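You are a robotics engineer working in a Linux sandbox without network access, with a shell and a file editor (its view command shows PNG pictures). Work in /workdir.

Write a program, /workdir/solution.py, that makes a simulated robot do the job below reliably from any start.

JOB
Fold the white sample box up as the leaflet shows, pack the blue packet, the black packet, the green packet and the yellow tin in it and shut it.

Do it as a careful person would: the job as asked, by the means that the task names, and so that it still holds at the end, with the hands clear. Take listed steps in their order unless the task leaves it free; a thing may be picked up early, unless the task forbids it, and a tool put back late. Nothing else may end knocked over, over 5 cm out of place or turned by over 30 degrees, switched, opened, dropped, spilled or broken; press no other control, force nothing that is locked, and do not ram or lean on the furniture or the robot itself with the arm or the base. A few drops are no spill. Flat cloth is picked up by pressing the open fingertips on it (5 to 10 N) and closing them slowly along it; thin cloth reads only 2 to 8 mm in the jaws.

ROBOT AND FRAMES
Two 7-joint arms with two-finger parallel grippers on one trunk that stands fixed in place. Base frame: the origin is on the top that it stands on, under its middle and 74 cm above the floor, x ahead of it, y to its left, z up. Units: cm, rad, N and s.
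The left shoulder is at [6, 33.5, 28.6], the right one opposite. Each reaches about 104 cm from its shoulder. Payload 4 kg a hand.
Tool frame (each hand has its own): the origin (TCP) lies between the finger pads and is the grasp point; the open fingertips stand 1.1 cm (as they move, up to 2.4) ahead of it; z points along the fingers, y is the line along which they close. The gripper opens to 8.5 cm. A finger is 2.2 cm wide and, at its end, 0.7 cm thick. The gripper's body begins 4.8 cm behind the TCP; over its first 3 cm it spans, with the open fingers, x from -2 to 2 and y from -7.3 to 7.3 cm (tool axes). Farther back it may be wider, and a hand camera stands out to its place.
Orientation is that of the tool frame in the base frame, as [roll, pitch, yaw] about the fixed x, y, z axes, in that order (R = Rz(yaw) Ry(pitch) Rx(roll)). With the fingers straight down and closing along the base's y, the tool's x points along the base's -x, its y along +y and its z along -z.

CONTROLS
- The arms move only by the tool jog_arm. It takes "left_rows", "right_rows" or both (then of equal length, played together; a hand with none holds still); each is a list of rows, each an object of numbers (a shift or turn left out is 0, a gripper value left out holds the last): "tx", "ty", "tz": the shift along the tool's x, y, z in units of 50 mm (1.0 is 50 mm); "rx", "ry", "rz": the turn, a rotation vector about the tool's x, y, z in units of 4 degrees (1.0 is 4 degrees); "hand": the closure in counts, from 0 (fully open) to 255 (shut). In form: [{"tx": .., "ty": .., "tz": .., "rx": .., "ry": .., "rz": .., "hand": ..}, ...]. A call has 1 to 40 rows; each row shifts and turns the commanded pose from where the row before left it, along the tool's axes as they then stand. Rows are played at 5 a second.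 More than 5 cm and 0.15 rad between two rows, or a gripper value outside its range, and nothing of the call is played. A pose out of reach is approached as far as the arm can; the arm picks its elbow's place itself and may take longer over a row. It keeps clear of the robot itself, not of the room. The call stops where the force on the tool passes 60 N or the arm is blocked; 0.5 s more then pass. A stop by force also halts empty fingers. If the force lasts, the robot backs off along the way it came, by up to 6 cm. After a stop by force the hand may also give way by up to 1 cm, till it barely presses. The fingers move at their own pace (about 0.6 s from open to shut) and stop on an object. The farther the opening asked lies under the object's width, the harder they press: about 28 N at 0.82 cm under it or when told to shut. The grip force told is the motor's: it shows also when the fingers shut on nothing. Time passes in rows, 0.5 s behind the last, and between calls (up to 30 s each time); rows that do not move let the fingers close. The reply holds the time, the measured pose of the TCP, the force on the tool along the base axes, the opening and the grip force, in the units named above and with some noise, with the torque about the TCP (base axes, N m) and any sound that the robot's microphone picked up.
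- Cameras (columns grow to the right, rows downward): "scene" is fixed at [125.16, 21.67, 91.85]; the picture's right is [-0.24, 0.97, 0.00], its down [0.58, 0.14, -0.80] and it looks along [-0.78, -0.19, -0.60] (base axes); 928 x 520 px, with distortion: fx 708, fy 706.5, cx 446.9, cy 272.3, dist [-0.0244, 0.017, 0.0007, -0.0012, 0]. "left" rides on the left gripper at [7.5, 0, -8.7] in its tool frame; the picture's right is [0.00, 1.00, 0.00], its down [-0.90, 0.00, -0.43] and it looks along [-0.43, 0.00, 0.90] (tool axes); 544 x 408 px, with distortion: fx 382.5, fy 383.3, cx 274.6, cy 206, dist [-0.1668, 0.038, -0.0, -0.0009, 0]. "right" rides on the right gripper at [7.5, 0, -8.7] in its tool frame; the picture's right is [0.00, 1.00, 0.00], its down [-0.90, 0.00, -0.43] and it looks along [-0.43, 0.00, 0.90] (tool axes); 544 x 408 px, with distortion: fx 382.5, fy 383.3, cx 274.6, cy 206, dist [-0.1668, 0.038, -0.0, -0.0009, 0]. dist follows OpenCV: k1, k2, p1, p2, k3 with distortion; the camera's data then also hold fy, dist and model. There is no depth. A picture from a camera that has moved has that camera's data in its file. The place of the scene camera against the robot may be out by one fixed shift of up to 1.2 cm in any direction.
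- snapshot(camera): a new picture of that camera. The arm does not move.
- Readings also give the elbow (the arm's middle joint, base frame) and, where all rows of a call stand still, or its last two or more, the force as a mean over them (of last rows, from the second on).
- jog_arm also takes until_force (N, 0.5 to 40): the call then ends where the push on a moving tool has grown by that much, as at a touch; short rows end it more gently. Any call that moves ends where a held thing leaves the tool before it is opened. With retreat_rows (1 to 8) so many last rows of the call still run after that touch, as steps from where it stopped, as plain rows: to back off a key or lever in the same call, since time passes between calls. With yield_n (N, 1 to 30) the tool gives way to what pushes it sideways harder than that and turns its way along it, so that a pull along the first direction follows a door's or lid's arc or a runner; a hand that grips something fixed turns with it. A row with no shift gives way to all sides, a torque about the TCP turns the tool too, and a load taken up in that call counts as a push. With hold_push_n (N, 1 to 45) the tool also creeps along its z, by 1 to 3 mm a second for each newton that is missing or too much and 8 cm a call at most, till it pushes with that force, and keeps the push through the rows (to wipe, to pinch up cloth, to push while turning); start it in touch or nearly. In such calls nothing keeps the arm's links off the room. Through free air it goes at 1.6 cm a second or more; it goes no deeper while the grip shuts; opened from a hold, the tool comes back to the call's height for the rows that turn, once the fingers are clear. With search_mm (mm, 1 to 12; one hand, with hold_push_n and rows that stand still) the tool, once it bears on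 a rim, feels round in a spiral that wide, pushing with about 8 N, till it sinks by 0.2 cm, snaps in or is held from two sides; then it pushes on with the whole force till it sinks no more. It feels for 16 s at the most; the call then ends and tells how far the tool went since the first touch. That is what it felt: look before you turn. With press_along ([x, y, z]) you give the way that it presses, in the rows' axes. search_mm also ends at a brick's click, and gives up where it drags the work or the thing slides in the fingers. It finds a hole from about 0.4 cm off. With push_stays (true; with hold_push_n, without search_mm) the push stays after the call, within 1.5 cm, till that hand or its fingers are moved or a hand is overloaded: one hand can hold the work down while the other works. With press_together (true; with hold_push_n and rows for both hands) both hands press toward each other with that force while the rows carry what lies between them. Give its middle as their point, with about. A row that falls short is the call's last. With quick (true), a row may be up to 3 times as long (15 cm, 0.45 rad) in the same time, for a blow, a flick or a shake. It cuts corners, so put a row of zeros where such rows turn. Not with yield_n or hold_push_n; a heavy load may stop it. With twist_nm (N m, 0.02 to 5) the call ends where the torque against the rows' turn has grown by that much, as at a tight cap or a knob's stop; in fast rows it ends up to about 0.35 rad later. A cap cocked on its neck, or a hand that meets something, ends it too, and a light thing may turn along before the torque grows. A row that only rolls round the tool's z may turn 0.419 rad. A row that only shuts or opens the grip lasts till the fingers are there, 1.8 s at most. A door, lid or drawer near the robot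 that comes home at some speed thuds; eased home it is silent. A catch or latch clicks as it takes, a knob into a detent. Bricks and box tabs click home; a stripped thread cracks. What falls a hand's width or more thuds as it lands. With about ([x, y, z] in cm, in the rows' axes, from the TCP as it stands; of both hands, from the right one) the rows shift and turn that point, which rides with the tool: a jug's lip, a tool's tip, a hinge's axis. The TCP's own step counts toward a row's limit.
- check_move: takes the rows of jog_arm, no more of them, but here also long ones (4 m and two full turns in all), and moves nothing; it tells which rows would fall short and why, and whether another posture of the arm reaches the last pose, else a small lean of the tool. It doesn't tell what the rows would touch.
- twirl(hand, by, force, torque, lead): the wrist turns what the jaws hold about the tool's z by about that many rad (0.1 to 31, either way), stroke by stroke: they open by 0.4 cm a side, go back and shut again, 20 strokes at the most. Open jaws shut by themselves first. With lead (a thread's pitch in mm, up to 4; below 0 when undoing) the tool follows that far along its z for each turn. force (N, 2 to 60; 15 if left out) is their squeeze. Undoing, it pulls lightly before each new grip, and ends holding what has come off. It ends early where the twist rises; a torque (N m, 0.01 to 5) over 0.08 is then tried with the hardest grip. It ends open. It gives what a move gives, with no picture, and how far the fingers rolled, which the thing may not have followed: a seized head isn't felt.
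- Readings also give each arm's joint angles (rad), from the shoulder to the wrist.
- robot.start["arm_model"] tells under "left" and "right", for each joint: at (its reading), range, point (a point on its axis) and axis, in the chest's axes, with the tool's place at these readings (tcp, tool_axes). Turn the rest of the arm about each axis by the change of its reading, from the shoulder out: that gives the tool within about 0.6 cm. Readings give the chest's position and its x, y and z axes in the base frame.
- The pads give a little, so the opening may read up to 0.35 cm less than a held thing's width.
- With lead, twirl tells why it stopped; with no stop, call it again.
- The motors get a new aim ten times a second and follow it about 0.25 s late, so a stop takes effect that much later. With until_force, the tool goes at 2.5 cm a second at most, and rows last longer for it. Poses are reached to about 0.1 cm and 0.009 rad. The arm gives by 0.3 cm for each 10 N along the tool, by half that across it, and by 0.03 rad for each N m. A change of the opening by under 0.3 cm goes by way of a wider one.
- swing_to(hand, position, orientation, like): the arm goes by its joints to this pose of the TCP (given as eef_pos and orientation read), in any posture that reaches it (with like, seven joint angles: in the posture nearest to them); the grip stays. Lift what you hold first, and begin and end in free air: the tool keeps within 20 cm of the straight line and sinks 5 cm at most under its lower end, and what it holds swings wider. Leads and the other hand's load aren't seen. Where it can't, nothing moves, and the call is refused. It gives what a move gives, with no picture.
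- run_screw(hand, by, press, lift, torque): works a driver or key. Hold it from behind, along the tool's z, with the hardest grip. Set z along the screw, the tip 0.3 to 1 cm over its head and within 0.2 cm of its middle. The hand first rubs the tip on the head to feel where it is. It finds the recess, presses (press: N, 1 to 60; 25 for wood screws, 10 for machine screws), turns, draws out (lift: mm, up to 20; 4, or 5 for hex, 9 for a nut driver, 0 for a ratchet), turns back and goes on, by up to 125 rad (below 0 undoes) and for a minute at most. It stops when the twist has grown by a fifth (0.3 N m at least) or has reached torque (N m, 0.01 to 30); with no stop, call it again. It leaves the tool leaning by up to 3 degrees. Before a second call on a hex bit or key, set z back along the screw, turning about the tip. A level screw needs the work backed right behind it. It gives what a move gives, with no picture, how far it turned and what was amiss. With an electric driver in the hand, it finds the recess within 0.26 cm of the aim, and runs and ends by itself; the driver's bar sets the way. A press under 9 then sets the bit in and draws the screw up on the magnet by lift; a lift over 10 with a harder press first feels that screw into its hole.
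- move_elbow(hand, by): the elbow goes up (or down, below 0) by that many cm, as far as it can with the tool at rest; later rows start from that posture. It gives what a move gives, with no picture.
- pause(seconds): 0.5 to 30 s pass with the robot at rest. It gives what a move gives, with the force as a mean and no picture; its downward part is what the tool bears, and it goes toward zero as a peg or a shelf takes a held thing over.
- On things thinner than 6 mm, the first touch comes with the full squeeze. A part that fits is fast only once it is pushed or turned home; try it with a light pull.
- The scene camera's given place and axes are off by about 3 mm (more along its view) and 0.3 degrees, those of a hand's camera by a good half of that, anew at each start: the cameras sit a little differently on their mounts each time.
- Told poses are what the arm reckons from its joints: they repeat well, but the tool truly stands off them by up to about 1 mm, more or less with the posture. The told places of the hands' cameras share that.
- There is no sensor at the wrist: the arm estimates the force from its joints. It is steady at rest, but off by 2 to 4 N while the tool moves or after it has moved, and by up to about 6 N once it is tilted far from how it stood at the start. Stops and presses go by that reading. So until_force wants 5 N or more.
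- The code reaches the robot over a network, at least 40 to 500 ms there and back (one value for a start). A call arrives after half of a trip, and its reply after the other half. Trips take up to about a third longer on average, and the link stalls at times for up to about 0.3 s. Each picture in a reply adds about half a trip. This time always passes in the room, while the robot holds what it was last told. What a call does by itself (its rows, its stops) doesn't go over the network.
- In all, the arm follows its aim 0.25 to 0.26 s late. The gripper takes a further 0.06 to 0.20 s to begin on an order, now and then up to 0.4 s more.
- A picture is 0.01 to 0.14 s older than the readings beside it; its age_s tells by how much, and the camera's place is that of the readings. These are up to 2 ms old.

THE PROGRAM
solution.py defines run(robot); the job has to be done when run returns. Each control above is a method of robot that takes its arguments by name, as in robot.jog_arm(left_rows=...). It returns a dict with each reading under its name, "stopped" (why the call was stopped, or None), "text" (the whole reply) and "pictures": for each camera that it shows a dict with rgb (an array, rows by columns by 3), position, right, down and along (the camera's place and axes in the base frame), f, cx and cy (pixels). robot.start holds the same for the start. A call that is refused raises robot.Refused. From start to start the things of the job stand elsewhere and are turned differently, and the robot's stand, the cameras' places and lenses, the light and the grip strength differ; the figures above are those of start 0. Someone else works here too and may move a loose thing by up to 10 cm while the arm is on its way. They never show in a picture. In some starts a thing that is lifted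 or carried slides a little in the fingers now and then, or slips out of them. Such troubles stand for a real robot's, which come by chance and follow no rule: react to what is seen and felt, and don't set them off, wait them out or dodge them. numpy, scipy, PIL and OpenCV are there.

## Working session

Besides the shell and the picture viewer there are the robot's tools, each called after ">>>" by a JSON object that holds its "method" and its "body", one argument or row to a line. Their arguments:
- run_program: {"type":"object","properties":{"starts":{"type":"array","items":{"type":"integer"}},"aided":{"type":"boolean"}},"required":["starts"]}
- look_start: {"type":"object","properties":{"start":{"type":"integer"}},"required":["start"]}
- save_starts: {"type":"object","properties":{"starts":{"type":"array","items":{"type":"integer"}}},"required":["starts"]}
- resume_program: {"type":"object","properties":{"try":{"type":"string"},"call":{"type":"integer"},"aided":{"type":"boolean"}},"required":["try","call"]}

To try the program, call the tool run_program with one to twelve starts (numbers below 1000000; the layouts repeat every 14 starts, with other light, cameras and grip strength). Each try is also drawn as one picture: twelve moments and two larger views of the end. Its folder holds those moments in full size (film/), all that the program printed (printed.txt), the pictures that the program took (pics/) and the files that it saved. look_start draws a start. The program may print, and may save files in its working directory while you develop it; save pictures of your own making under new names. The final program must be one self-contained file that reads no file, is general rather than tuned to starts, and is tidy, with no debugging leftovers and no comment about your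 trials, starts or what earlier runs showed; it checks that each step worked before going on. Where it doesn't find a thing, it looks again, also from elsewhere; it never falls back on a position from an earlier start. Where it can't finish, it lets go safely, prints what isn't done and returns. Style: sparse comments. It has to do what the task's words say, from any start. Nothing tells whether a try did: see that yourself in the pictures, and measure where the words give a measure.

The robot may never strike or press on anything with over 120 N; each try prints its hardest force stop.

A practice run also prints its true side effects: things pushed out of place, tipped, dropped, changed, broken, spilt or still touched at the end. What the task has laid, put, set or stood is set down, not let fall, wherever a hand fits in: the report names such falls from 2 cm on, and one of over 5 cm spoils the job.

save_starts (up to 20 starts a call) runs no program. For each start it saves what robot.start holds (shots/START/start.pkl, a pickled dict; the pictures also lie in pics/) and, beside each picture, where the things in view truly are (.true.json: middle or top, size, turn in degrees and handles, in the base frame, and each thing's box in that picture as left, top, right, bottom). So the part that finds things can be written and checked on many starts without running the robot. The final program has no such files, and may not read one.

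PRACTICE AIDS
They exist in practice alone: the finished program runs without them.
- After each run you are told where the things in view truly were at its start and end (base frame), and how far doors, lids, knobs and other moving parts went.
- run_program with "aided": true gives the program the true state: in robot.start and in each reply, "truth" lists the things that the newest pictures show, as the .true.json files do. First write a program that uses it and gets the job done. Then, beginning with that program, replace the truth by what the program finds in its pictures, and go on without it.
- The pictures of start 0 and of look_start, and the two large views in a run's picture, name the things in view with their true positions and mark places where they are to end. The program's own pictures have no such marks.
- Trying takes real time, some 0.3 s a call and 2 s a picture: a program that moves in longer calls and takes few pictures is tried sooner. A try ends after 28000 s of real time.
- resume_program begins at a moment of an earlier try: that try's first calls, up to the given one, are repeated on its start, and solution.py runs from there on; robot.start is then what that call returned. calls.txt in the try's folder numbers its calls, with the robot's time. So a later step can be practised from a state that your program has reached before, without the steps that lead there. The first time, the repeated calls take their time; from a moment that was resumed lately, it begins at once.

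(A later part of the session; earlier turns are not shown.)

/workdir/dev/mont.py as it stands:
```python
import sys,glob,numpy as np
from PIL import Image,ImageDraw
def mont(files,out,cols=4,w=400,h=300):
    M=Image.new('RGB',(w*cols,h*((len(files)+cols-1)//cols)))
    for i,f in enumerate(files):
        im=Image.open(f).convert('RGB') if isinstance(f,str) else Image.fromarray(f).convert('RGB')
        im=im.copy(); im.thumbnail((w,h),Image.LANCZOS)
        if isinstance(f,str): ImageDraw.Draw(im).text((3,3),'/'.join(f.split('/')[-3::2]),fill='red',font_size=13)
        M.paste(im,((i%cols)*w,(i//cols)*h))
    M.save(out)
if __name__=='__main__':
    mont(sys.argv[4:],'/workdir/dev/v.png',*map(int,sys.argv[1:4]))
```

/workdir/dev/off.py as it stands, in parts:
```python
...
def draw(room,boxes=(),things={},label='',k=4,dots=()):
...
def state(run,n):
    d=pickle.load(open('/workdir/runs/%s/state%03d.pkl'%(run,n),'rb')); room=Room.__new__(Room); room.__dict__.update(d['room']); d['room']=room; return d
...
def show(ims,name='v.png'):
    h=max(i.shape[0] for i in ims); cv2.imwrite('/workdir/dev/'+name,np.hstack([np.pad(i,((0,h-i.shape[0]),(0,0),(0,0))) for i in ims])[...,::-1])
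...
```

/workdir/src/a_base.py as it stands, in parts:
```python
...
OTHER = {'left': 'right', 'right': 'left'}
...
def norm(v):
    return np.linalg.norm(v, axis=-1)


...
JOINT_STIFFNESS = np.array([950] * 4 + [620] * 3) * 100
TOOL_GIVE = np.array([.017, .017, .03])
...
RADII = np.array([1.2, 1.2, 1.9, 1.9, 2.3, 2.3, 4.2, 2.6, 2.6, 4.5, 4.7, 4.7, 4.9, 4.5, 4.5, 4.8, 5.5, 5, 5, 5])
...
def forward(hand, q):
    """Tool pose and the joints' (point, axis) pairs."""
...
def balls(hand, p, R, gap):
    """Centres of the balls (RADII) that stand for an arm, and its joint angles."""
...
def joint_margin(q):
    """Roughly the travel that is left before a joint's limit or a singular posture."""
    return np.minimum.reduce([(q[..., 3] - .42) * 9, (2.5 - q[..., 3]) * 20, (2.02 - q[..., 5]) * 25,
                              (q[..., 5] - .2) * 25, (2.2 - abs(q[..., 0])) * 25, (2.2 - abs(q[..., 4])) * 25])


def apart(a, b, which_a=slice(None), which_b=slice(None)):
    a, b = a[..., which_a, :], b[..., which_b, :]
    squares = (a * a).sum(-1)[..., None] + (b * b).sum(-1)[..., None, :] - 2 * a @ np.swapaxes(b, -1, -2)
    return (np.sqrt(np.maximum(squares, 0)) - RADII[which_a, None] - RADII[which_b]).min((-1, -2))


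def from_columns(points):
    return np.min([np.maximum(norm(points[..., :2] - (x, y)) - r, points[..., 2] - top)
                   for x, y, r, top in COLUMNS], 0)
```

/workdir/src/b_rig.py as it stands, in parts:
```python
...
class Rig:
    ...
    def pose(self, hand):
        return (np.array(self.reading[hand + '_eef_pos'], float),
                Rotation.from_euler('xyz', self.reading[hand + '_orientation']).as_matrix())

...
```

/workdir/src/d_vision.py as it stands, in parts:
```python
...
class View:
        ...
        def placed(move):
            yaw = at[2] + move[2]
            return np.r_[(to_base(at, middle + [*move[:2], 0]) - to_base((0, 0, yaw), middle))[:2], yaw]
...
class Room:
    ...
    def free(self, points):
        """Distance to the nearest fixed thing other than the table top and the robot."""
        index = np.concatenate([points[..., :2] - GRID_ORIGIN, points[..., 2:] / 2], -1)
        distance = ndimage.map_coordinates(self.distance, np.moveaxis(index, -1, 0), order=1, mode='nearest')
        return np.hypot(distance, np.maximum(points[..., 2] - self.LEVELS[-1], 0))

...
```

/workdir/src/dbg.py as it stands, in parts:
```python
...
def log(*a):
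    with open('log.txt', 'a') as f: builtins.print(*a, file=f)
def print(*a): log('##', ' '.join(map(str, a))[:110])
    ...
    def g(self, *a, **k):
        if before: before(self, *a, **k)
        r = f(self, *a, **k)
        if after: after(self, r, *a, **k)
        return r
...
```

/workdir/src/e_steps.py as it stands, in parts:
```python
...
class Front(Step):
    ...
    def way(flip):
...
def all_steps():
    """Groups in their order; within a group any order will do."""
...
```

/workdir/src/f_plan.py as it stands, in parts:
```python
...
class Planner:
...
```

View /workdir/runs/042_start5/film.png

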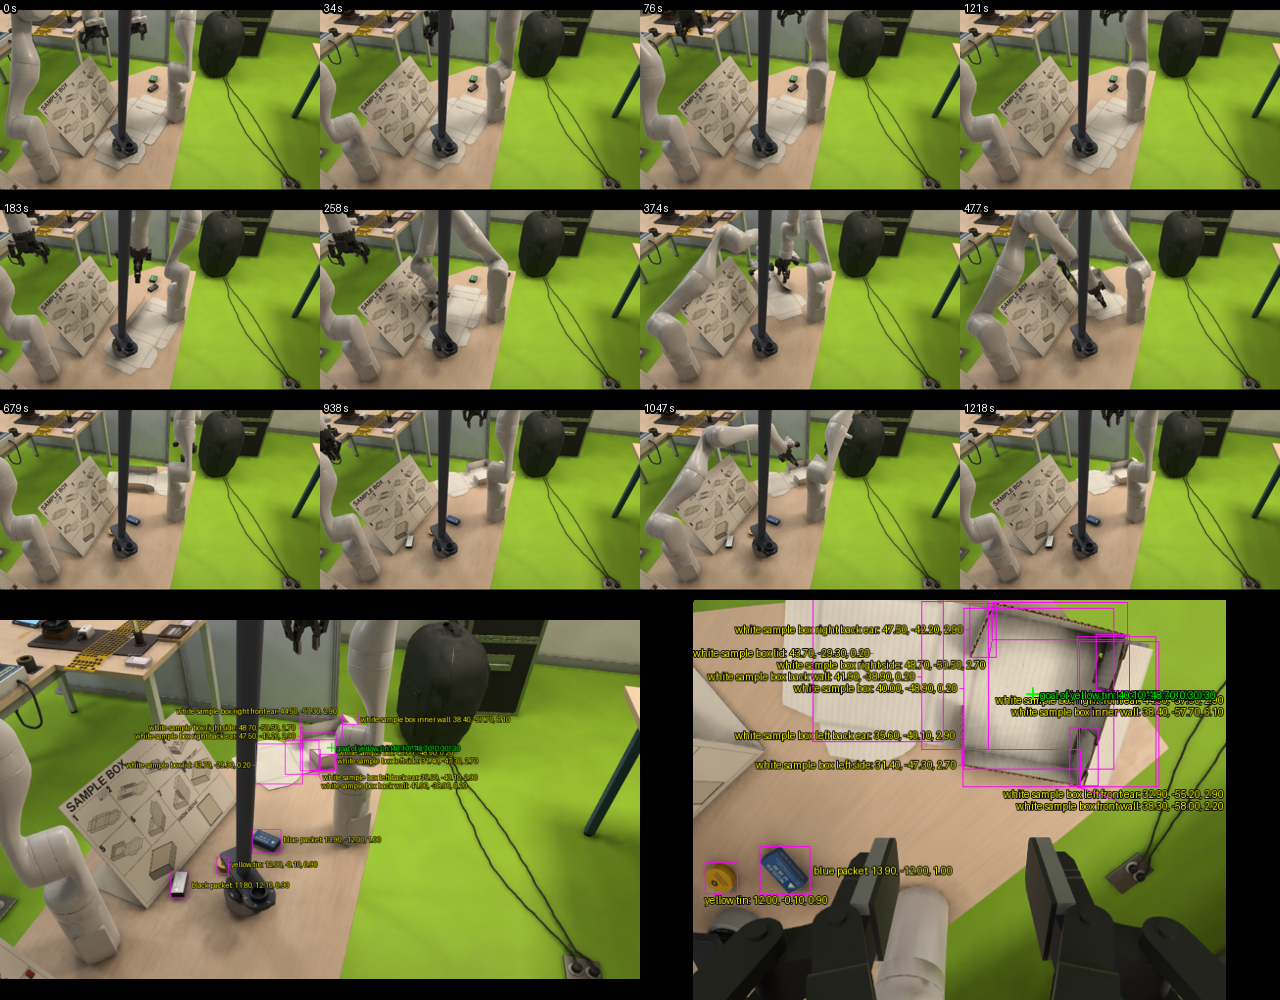

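```bash
cd /workdir/dev; cat > t.py <<'EOF'
exec(open('off.py').read())
d=state('042_start5',300); room=d['room']; place=d['place']; G=all_steps(); st=G[3][0]; w=st.works[0]; P=Planner(room)
for k in (3,1,2):
    h=w.helpers[k]; pose=placed(place,h['press'])[1]; c,q=balls('left',*pose[:2],0); print(k,h.drawback,pose[0],pose[1][:,2],'q',q,'jm',joint_margin(q),'free',room.free(c)-RADII, 'col',(from_columns(c)-RADII).min())
    for nm,ps in (('hover',w.hover),('roll',w['roll'][3])):
        pw=placed(place,[ps])[0]; cw,qw=balls('right',*pw[:2],4); print('  ',nm,apart(c,cw),qw)
show([draw(room,[(place,d['angles'])],d['things'],dots=list(c))])
EOF
python3 t.py
```

```text
3 0.7833333333333334 [ 41.14 -41.84   2.88] [-0.06 -0.57 -0.82] q [-1.    1.26 -0.    0.75 -0.58  0.72  1.03] jm 2.9628039304109874 free [29.28 29.14 27.25 26.36 27.02 23.39 22.36 30.24 28.4  20.51 19.4  17.48 14.39  9.6   6.83  7.42  9.23  7.05  4.06  2.12] col 3.414759204407403
   hover 17.443514607176844 [-0.96  0.78 -0.    1.43  0.29  1.29  2.15]
   roll 9.406925538250807 [-0.83  0.68 -0.    1.7   0.33  1.05  2.21]
1 0.5833333333333334 [ 40.98 -43.33   2.88] [-0.06 -0.57 -0.82] q [-1.01  1.3  -0.    0.65 -0.54  0.76 -2.17] jm 2.1043413471919146 free [30.56 30.69 27.76 28.61 24.8  28.27 23.66 18.73 18.82 22.68 20.78 18.84 15.87 10.76  7.26  6.99  8.02  6.21  3.44  1.81] col 3.5788887909880387
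   hover 19.14823946271678 [-0.96  0.78 -0.    1.43  0.29  1.29  2.15]
   roll 11.247274087078038 [-0.83  0.68 -0.    1.7   0.33  1.05  2.21]
2 0.5833333333333334 [ 39.98 -43.62   2.88] [ 0.36 -0.45 -0.82] q [-1.23  1.22 -0.    0.84  0.38  0.53  2.53] jm 3.74854870571398 free [30.76 30.58 28.87 27.76 28.86 24.56 23.92 19.43 19.87 23.32 22.53 22.5  22.45 18.43 16.08 14.76 15.16 11.41  7.35  4.54] col 3.2469440943337418
   hover 13.440630142979167 [-0.96  0.78 -0.    1.43  0.29  1.29  2.15]
   roll 9.597723816782956 [-0.83  0.68 -0.    1.7   0.33  1.05  2.21]
```

```bash
cd /workdir/dev; cat > t.py <<'EOF'
exec(open('off.py').read())
import glob
def nm(k): return k if isinstance(k, str) else k[0][0] + ''.join('-+'[x > 0] for x in k[1:])
S={nm(s.name):s for g in all_steps() for s in g}
def give(hand,q):
    p,R,j=forward(hand,q); J=np.array([np.cross(a,p-pt) for pt,a in j]).T; return J/JOINT_STIFFNESS@J.T+R*TOOL_GIVE@R.T
out=[]
for f in glob.glob('../runs/04[02]_*/log.txt'):
    run=f.split('/')[2]; txt=open(f).read().split('\n[')
    for blk in txt[1:]:
        w=blk.split()
        if w[3]!='FOLD' or w[4] in('lid','back') or 'look' not in blk and 'blocked' not in blk: continue
        d=state(run,int(w[0])); h=OTHER[w[5]]; way=S[w[4]].works[int(w[6])].helpers[int(w[7])]; pose=placed(d['place'],way['press'])[1]
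        c,q=balls(h,*pose[:2],0); g=give(h,q)@(28*Z); out.append((round(norm(g),2),round(g[2],2),run[4:],w[4],round(q[1],2),round(q[3],2),round((d['room'].free(c)-RADII).min(),1),'BLOCKED' if 'blocked' in blk else ''))
for o in sorted(out)[-14:]: print(*o)
EOF
python3 t.py; grep -rh "blocked" ../runs/0[0-3]*/log.txt | head -5 | cut -c1-200
```

```text
2.87 2.67 start4 e++ 1.02 1.21 3.2 
2.88 2.7 start7 flap 1.1 1.0 7.2 
2.91 2.72 start5 e++ 1.06 1.11 4.3 
2.91 2.72 start5 e-+ 1.06 1.1 4.2 
2.92 2.72 start2 w- 1.01 1.2 7.1 
3.0 2.83 start2 flap 1.15 0.88 7.1 
3.02 2.84 start3 front 1.12 0.94 4.0 
3.19 3.02 start2 w+ 1.2 0.9 7.8 
3.28 3.1 start6 front 1.13 1.06 1.7 
3.54 3.36 start5 front 1.26 0.75 2.1 BLOCKED
3.56 3.38 start5 front 1.26 0.74 2.1 BLOCKED
3.63 3.43 start4 w- 1.16 0.99 2.6 
3.64 3.47 start5 front 1.3 0.65 1.8 BLOCKED
3.67 3.46 start4 flap 1.17 0.97 2.2 
   >> stops so far: 1 | stopped in row 29 (left hand): the arm was blocked (hand on the other arm)
     >> 75 jog_arm stopped in row 13 (left hand): the arm was blocked (hand on the other arm)
## Setback: the left hand stopped: stopped in row 13 (left hand): the arm was blocked (hand on the other arm); the commanded pose is now the measured one
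     >> 304 jog_arm stopped in row 12 (left hand): the arm was blocked
## Setback: the left hand stopped: stopped in row 12 (left hand): the arm was blocked; the commanded pose is now the measured one
```

```bash
cd /workdir; ls; wc -l src/*; cat dev/build.sh; cat dev/brief.sh
```

```text
dev
pics
runs
shots
solution.py
src
start0
  166 src/a_base.py
  229 src/b_rig.py
   87 src/c_model.py
  350 src/d_vision.py
  110 src/dbg.py
  376 src/e_steps.py
  202 src/f_plan.py
  426 src/g_job.py
 1946 total
# build.sh [final | RESUME STOP]
cd /workdir/src
cat a_base.py b_rig.py c_model.py d_vision.py e_steps.py f_plan.py g_job.py > ../solution.py
if [ "$1" != final ]; then cat dbg.py >> ../solution.py; echo "RESUME, STOP, VERBOSE = ${1:-None}, ${2:-None}, ${3:-None}" >> ../solution.py; fi
python3 -m py_compile ../solution.py; rm -rf ../__pycache__
# brief.sh [run number]: anomalies with the step they came in
cd /workdir/runs; date; n=${1:-$(ls -d */ | tail -1 | cut -c1-3)}
for d in ${n}_*/; do echo "== $d"; python3 - $d <<'PY'
import sys,re
L=open(sys.argv[1]+'log.txt').read().split('\n'); step=''; shown=None; n={}
for l in L:
    if l.startswith('['):
        step=l; k=l.split()[3]; n[k]=n.get(k,0)+1; continue
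    odd = l.startswith(('##','END','Trace','  File','    ')) and not l.startswith('      ') and 'click, click' not in l or l.startswith(('   hover','   found','   press')) or re.match(r'^[A-Za-z]+Error',l)
    m=re.search(r'bears ([-\d.]+)',l); odd = odd or m and float(m[1])<.55
    m=re.search(r'err \[ *([-\d.]+) +([-\d.]+) *\] ([-\d.]+) m([\d.]+)',l); odd = odd or m and (max(abs(float(m[1])),abs(float(m[2])))>.55 or abs(float(m[3]))>2 or float(m[4])<.88)
    if odd:
        if shown is not step and not l.startswith(('END','## The box is')): print(step[:130]); shown=step
        print(l[:150])
print(n, step[:18])
PY
done
```

```bash
cd /workdir; cat src/a_base.py src/b_rig.py
```

```text
"""Fold the sample box, pack the four things in it and shut it. Units: cm, N; hinge and yaw angles in degrees."""
import itertools
from collections import Counter, namedtuple

import cv2
import numpy as np
from scipy import ndimage, sparse
from scipy.sparse.csgraph import dijkstra
from scipy.spatial import cKDTree
from scipy.spatial.transform import Rotation

X, Y, Z = np.eye(3)
HANDS = ('left', 'right')
OTHER = {'left': 'right', 'right': 'left'}
OPEN = 8.5


class Trouble(Exception):
    pass


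def need(condition, complaint):
    if not condition:
        raise Trouble(complaint)


# ---------------------------------------------------------------- geometry

def sin(a):
    return np.sin(np.radians(a))


def cos(a):
    return np.cos(np.radians(a))


def norm(v):
    return np.linalg.norm(v, axis=-1)


def wrap(a):
    return (a + 180) % 360 - 180


def polar(a):
    return np.array([cos(a), sin(a)])


def spin(axis, angle):
    """Rotation matrices about a unit axis, for one angle or an array of them (rad)."""
    k = np.cross(np.eye(3), axis)
    angle = np.asarray(angle, float)[..., None, None]
    return np.eye(3) + np.sin(angle) * k + (1 - np.cos(angle)) * (k @ k)


def turn_between(a, b):
    return Rotation.from_matrix(a.T @ b).as_rotvec()


def facing(z, x):
    """Tool axes with the fingers along z and the camera on the side of x."""
    z = z / norm(z)
    y = np.cross(z, x)
    y = y / norm(y)
    return np.stack([np.cross(y, z), y, z], 1)


def down(toward, lean):
    return toward * sin(lean) - Z * cos(lean)


def to_base(place, p, R=None):
    """Carry points (or a pose) from a frame on the table, place = (x, y, yaw), into the base frame."""
    place = np.asarray(place, float)
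    B = spin(Z, np.radians(place[..., 2]))
    p = (B @ np.asarray(p, float)[..., None])[..., 0] + place * [1, 1, 0]
    return p if R is None else (p, B @ R)


def placed(place, poses):
    """Poses, given as (position, axes, gap[, force]) in a frame on the table, in the base frame."""
    return [(*to_base(place, *pose[:2]), pose[2], *(to_base((0, 0, place[2]), f) for f in pose[3:])) for pose in poses]


def to_local(place, p):
    place = np.asarray(place, float)
    return ((p - place * [1, 1, 0])[..., None, :] @ spin(Z, np.radians(place[..., 2])))[..., 0, :]


# ---------------------------------------------------------------- arm model

UPPER, FORE, WRIST = 42.08, 31.43, 30.95
SIDE = {'left': 1, 'right': -1}
SHOULDER = {h: np.array([6, 33.5 * s, 28.6]) for h, s in SIDE.items()}
JOINT_SIGNS = {h: np.array([-s, 1, s, 1, s, 1, s]) for h, s in SIDE.items()}
JOINT_STIFFNESS = np.array([950] * 4 + [620] * 3) * 100
TOOL_GIVE = np.array([.017, .017, .03])
FLIP = np.diag([-1., -1, 1])
RADII = np.array([1.2, 1.2, 1.9, 1.9, 2.3, 2.3, 4.2, 2.6, 2.6, 4.5, 4.7, 4.7, 4.9, 4.5, 4.5, 4.8, 5.5, 5, 5, 5])
HAND_BALLS = 13
HAND, ARM = slice(HAND_BALLS), slice(HAND_BALLS, None)
COLUMNS = ((0, 0, 5.5, 14), (0, 0, 2.5, 150), (6, 33.5, 5.2, 34), (6, -33.5, 5.2, 34))


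def tip_ahead(gap):
    return np.sqrt(5.7 ** 2 - (gap / 2 - .55) ** 2) - 3.29


def posture(hand, p, R):
    """Joint angles with the elbow up, each counted right-handed about its link."""
    v = p - WRIST * R[..., 2] - SHOULDER[hand]
    j1 = np.arctan2(v[..., 1], v[..., 0])
    j4 = np.arccos(np.clip((norm(v) ** 2 - UPPER ** 2 - FORE ** 2) / (2 * UPPER * FORE), -1, 1))
    j2 = np.arctan2(norm(v[..., :2]), v[..., 2]) - np.arctan2(FORE * np.sin(j4), UPPER + FORE * np.cos(j4))
    M = np.swapaxes(spin(Z, j1) @ spin(Y, j2 + j4), -1, -2) @ R @ FLIP
    return np.stack([j1, j2, 0 * j1, j4, np.arctan2(M[..., 1, 2], M[..., 0, 2]),
                     np.arccos(np.clip(M[..., 2, 2], -1, 1)), np.arctan2(M[..., 2, 1], -M[..., 2, 0])], -1)


def forward(hand, q):
    """Tool pose and the joints' (point, axis) pairs."""
    p, R, joints = SHOULDER[hand], np.eye(3), []
    for i, length in enumerate((0, 0, UPPER, 0, FORE, 0, WRIST)):
        axis = Y if i % 2 else Z
        joints.append((p, R @ axis))
        R = R @ spin(axis, q[..., i])
        p = p + length * R[..., 2]
    return p, R @ FLIP, joints


def hand_balls(gap):
    tip = tip_ahead(gap)
    fingers = [(0, s * y, z) for y, z in ((gap / 2 + .2, tip - 1.2), (gap / 2 + 1.2, tip - 5.1), (4.5, -6.7))
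               for s in (-1, 1)]
    return np.array(fingers + [(0, 0, -9), (7.3, 0, -10.3), (6, 0, -14), (-.5, 0, -14), (0, 0, -19.5),
                               (0, 0, -25), (0, 0, -WRIST)])


def balls(hand, p, R, gap):
    """Centres of the balls (RADII) that stand for an arm, and its joint angles."""
    q = posture(hand, p, R)
    tool = p[..., None, :] + hand_balls(gap) @ np.swapaxes(R, -1, -2)
    lean = np.sin(q[..., 1])
    elbow = SHOULDER[hand] + UPPER * np.stack([lean * np.cos(q[..., 0]), lean * np.sin(q[..., 0]),
                                               np.cos(q[..., 1])], -1)
    links = [tool[..., -1, :] * (1 - u) + elbow * u for u in (.25, .5, .75, 1)]
    links += [elbow * (1 - u) + SHOULDER[hand] * u for u in (.22, .44, .66)]
    return np.concatenate([tool, np.stack(links, -2)], -2), q


def joint_margin(q):
    """Roughly the travel that is left before a joint's limit or a singular posture."""
    return np.minimum.reduce([(q[..., 3] - .42) * 9, (2.5 - q[..., 3]) * 20, (2.02 - q[..., 5]) * 25,
                              (q[..., 5] - .2) * 25, (2.2 - abs(q[..., 0])) * 25, (2.2 - abs(q[..., 4])) * 25])


def apart(a, b, which_a=slice(None), which_b=slice(None)):
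    a, b = a[..., which_a, :], b[..., which_b, :]
    squares = (a * a).sum(-1)[..., None] + (b * b).sum(-1)[..., None, :] - 2 * a @ np.swapaxes(b, -1, -2)
    return (np.sqrt(np.maximum(squares, 0)) - RADII[which_a, None] - RADII[which_b]).min((-1, -2))


def from_columns(points):
    return np.min([np.maximum(norm(points[..., :2] - (x, y)) - r, points[..., 2] - top)
                   for x, y, r, top in COLUMNS], 0)


# ---------------------------------------------------------------- moving the arms

class Rig:
    """Moves the hands along ways: lists of (position, axes[, gap[, force to exert]]) in the base frame."""

    def __init__(self, robot):
        self.robot, self.room, self.heard = robot, None, ''
        self.reading = robot.start
        self.aim = {h: self.pose(h) for h in HANDS}
        self.carrying = False

    def call(self, control, **arguments):
        try:
            reply = getattr(self.robot, control)(**arguments)
        except self.robot.Refused as refusal:
            raise Trouble(f'{control} was refused: {refusal}')
        if 'left_eef_pos' in reply:
            self.reading = reply
        self.heard += ''.join(line for line in reply['text'].split('\n') if 'heard' in line)
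        return reply

    def pose(self, hand):
        return (np.array(self.reading[hand + '_eef_pos'], float),
                Rotation.from_euler('xyz', self.reading[hand + '_orientation']).as_matrix())

    def joints(self, hand):
        return JOINT_SIGNS[hand] * self.reading[hand + '_joint angles']

    def gap(self, hand):
        return float(np.clip(self.reading[hand + '_finger_gap'], 0, OPEN))

    def body(self, hand):
        return balls(hand, *self.pose(hand), self.gap(hand))[0]

    def give(self, hand):
        """The tool's compliance matrix, cm per N."""
        p, R, joints = forward(hand, self.joints(hand))
        J = np.array([np.cross(axis, p - point) for point, axis in joints]).T
        return J / JOINT_STIFFNESS @ J.T + R * TOOL_GIVE @ R.T

    def lag(self, hand):
        return self.aim[hand][0] - self.pose(hand)[0]

    def wait(self, seconds):
        self.call('pause', seconds=seconds)

    def picture(self, camera):
        return self.call('snapshot', camera=camera)['pictures'][camera]

    def rows(self, ways, step, turn):
        rows, at = {h: [] for h in ways}, {h: self.aim[h] for h in ways}
        for k in range(max(map(len, ways.values()))):
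            goals = {h: way[min(k, len(way) - 1)] for h, way in ways.items()}
            n = int(max(max(norm(g[0] - at[h][0]) / step, norm(turn_between(at[h][1], g[1])) / turn)
                        for h, g in goals.items())) + 1
            for h, goal in goals.items():
                p, R = at[h]
                shift, rotation = (goal[0] - p) / n, turn_between(R, goal[1]) / n
                for _ in range(n):
                    values = np.r_[R.T @ shift / 5, np.degrees(rotation) / 4].tolist()
                    row = dict(zip(('tx', 'ty', 'tz', 'rx', 'ry', 'rz'), values))
                    if len(goal) > 2 and goal[2] is not None:
                        row['hand'] = float(np.clip(255 * (1 - goal[2] / OPEN), 0, 255))
                    rows[h].append(row)
                    R = R @ Rotation.from_rotvec(rotation).as_matrix()
                at[h] = goal[:2]
        return rows, at

    def play(self, ways, step=4.5, turn=.145, **options):
        """Returns why the move stopped early, or None."""
        ways = {h: [(w[0] + self.give(h) @ w[3], *w[1:3]) if len(w) > 3 else w for w in way]
                for h, way in ways.items()}
        rows, ends = self.rows(ways, step, turn)
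        for i in range(0, len(next(iter(rows.values()))), 40):
            reply = self.call('jog_arm', **{h + '_rows': r[i:i + 40] for h, r in rows.items()}, **options)
            stop = reply['stopped']
            if not stop and 'out of reach' in reply['text']:
                stop = 'out of reach'
            if stop:
                self.aim.update({h: self.pose(h) for h in ways})
                return stop
        self.aim.update(ends)
        return None

    def go(self, hand, way, step=1., turn=.12):
        """Follow a way to its end; a card that leaves the fingers only interrupts it."""
        for _ in range(4):
            stop = self.play({hand: way}, step, turn)
            if not stop or 'left the tool' not in stop:
                break
            p = self.pose(hand)[0]
            way = way[min(int(np.argmin([norm(w[0] - p) for w in way])) + 1, len(way) - 1):]
        need(not stop, f'the {hand} hand stopped: {stop}')

    def grip(self, hand, gap):
        self.go(hand, [(*self.aim[hand], gap)] * 3)
        return self.gap(hand)

    def press(self, hand, touch, force):
        """Bear down at a pose, deeper or less deep till the arm gives as it does under that force."""
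        for _ in range(3):
            self.go(hand, [(*touch[:3], -force * Z)], .4)
            miss = self.pose(hand)[0][2] - touch[0][2]
            if abs(miss) < .1 * force * self.give(hand)[2, 2]:
                return
            touch = (touch[0] + np.clip(miss, -.4, .4) * Z, *touch[1:])

    def lower(self, hand, goal):
        """Descend by feel."""
        self.aim[hand] = self.pose(hand)
        stop = self.play({hand: [goal]}, .5, until_force=12)
        need(not stop, f'the {hand} hand met something on its way down')

    def rise(self, hand, height):
        p, R = self.pose(hand)
        if p[2] < height - .5:
            top = np.r_[p[:2], height]
            self.go(hand, [(p, R), (within_reach(hand, top, R), R)], 3)

    def disentangle(self, height):
        """Raise both hands; one that is hemmed in first steps away from what is nearest."""
        for _ in range(4):
            for hand in HANDS:
                try:
                    self.rise(hand, height)
                except Trouble:
                    p, R = self.pose(hand)
                    steps = p + [np.r_[3 * polar(a), 1] for a in range(0, 360, 30)]
                    centres, free = self.leeway(hand, steps, np.array([R] * len(steps)), self.gap(hand))
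                    free = np.minimum(free, apart(centres, self.body(OTHER[hand])[None]))
                    self.play({hand: [(steps[free.argmax()], R)]}, 1, until_force=15)

    def route(self, hand, start, goal, height, roll, straight):
        """Up, over and down, unwinding the wrist the way that its limit allows."""
        ends = [(within_reach(hand, np.r_[p[:2], max(p[2], height)], R), R) for p, R in (start, goal[:2])]
        qa, qb = (posture(hand, *end) for end in ends)
        qa[6] += 2 * np.pi * np.round((roll - qa[6]) / (2 * np.pi))
        n = int(max(norm(ends[1][0] - ends[0][0]) / 3.6, abs(qb - qa).max() / .115)) + 2
        u = np.linspace(0, 1, n)[:, None]
        p, R, _ = forward(hand, qa + (qb - qa) * u)
        line = ends[0][0] + (ends[1][0] - ends[0][0]) * u
        p = line if straight else np.c_[p[:, :2], line[:, 2]]
        up, fall = (np.linspace(a, b, int(norm(b - a) / 4.2) + 2)
                    for a, b in ((start[0], ends[0][0]), (ends[1][0], goal[0])))
        p = np.r_[up[1:-1], p, fall[1:]]
        R = np.array([start[1]] * (len(up) - 2) + list(R) + [goal[1]] * (len(fall) - 1))
        return np.r_[within_reach(hand, p[:-1], R[:-1]), p[-1:]], R

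    def leeway(self, hand, p, R, gap):
        centres, q = balls(hand, p, R, gap)
        room = self.room.clearance(centres) if self.room else 9
        return centres, np.minimum(room, joint_margin(q) + 2)

    def travel(self, goals, height=9., straight=False):
        """Bring hands to their goals through free air, moving an idle one aside if need be."""
        best = None
        for legs in leg_orders(goals):
            plan = self.plan_legs(legs, height, straight)
            if best is None or plan[0] > best[0] + .3 * (best[0] > 0):
                best = plan
            if best[0] > 2:
                break
        need(best[0] > -.5, 'no free way for the arms')
        for ways in best[1]:
            self.aim.update({h: self.pose(h) for h in ways})
            stop = self.play(ways)
            need(not stop, f'the arms stopped on their way: {stop}')
        for hand, goal in goals.items():
            self.straighten(hand)

    def plan_legs(self, legs, height, straight):
        at = {h: self.pose(h) for h in HANDS}
        roll = {h: self.joints(h)[6] for h in HANDS}
        gaps = {h: self.gap(h) for h in HANDS}
        worst, plan = 9, []
        for leg in legs:
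            ways, swept = {}, {h: balls(h, *at[h], gaps[h])[0][None] for h in HANDS}
            for h, goal in leg.items():
                gap = goal[2] if len(goal) > 2 else None
                gaps[h] = gaps[h] if gap is None else gap
                options = []
                for level in [height] + [z for z in (16, 24, 32, 40) if z > height]:
                    p, R = self.route(h, at[h], goal, level, roll[h], straight and h == self.carrying)
                    centres, free = self.leeway(h, p, R, gaps[h])
                    unavoidable = min(free[0], free[-1], 3)
                    options.append((min(free.min() + 3 - max(unavoidable, 0), 3), -level, p, R, centres))
                    if options[-1][0] >= 2.9:
                        break
                free, _, p, R, swept[h] = max(options, key=lambda o: o[:2])
                ways[h] = [(a, b, gap if a[2] >= min(height, p[-1, 2]) - .1 else None) for a, b in zip(p, R)]
                worst, at[h], roll[h] = min(worst, free), goal[:2], posture(h, *goal[:2])[6]
            steps = np.arange(max(map(len, swept.values())))
            between = apart(*(c[np.minimum(steps, len(c) - 1)] for c in swept.values()))
            between = between.min() - max(min(between[0], between[-1], 6) - 2.5, 0)
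            worst = min(worst, max(between, between / 50))  # the robot itself keeps its arms from touching
            plan.append(ways)
        return worst, plan

    def straighten(self, hand):
        """Bring an elbow that has drifted back to where the plans expect it."""
        q = posture(hand, *self.pose(hand))
        elbow = self.body(hand)[HAND_BALLS + 3]
        if norm(elbow - self.reading[hand + '_elbow']) > 6 and abs(q[6]) < 2.9:
            self.call('move_elbow', hand=hand, by=20)
        self.aim[hand] = self.pose(hand)


def within_reach(hand, p, R):
    v = p - WRIST * R[..., 2] - SHOULDER[hand]
    reach = np.sqrt(np.maximum(np.where(p[..., 2] > 12, 71, 73) ** 2 - v[..., 2] ** 2, 1))
    return p - v * [1, 1, 0] * np.maximum(1 - reach / norm(v[..., :2]), 0)[..., None]


def ready(hand):
    return np.array([40., 40 * SIDE[hand], 38]), facing(-Z, X)


def leg_orders(goals):
    yield [goals]
    if len(goals) == 2:
        for h in HANDS:
            yield [{h: goals[h]}, {OTHER[h]: goals[OTHER[h]]}]
    for h in goals:
        aside = {OTHER[h]: ready(OTHER[h])}
        rest = [{OTHER[h]: goals[OTHER[h]]}] if len(goals) == 2 else []
        yield [{**aside, h: goals[h]}] + rest
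        yield [aside, {h: goals[h]}] + rest
```

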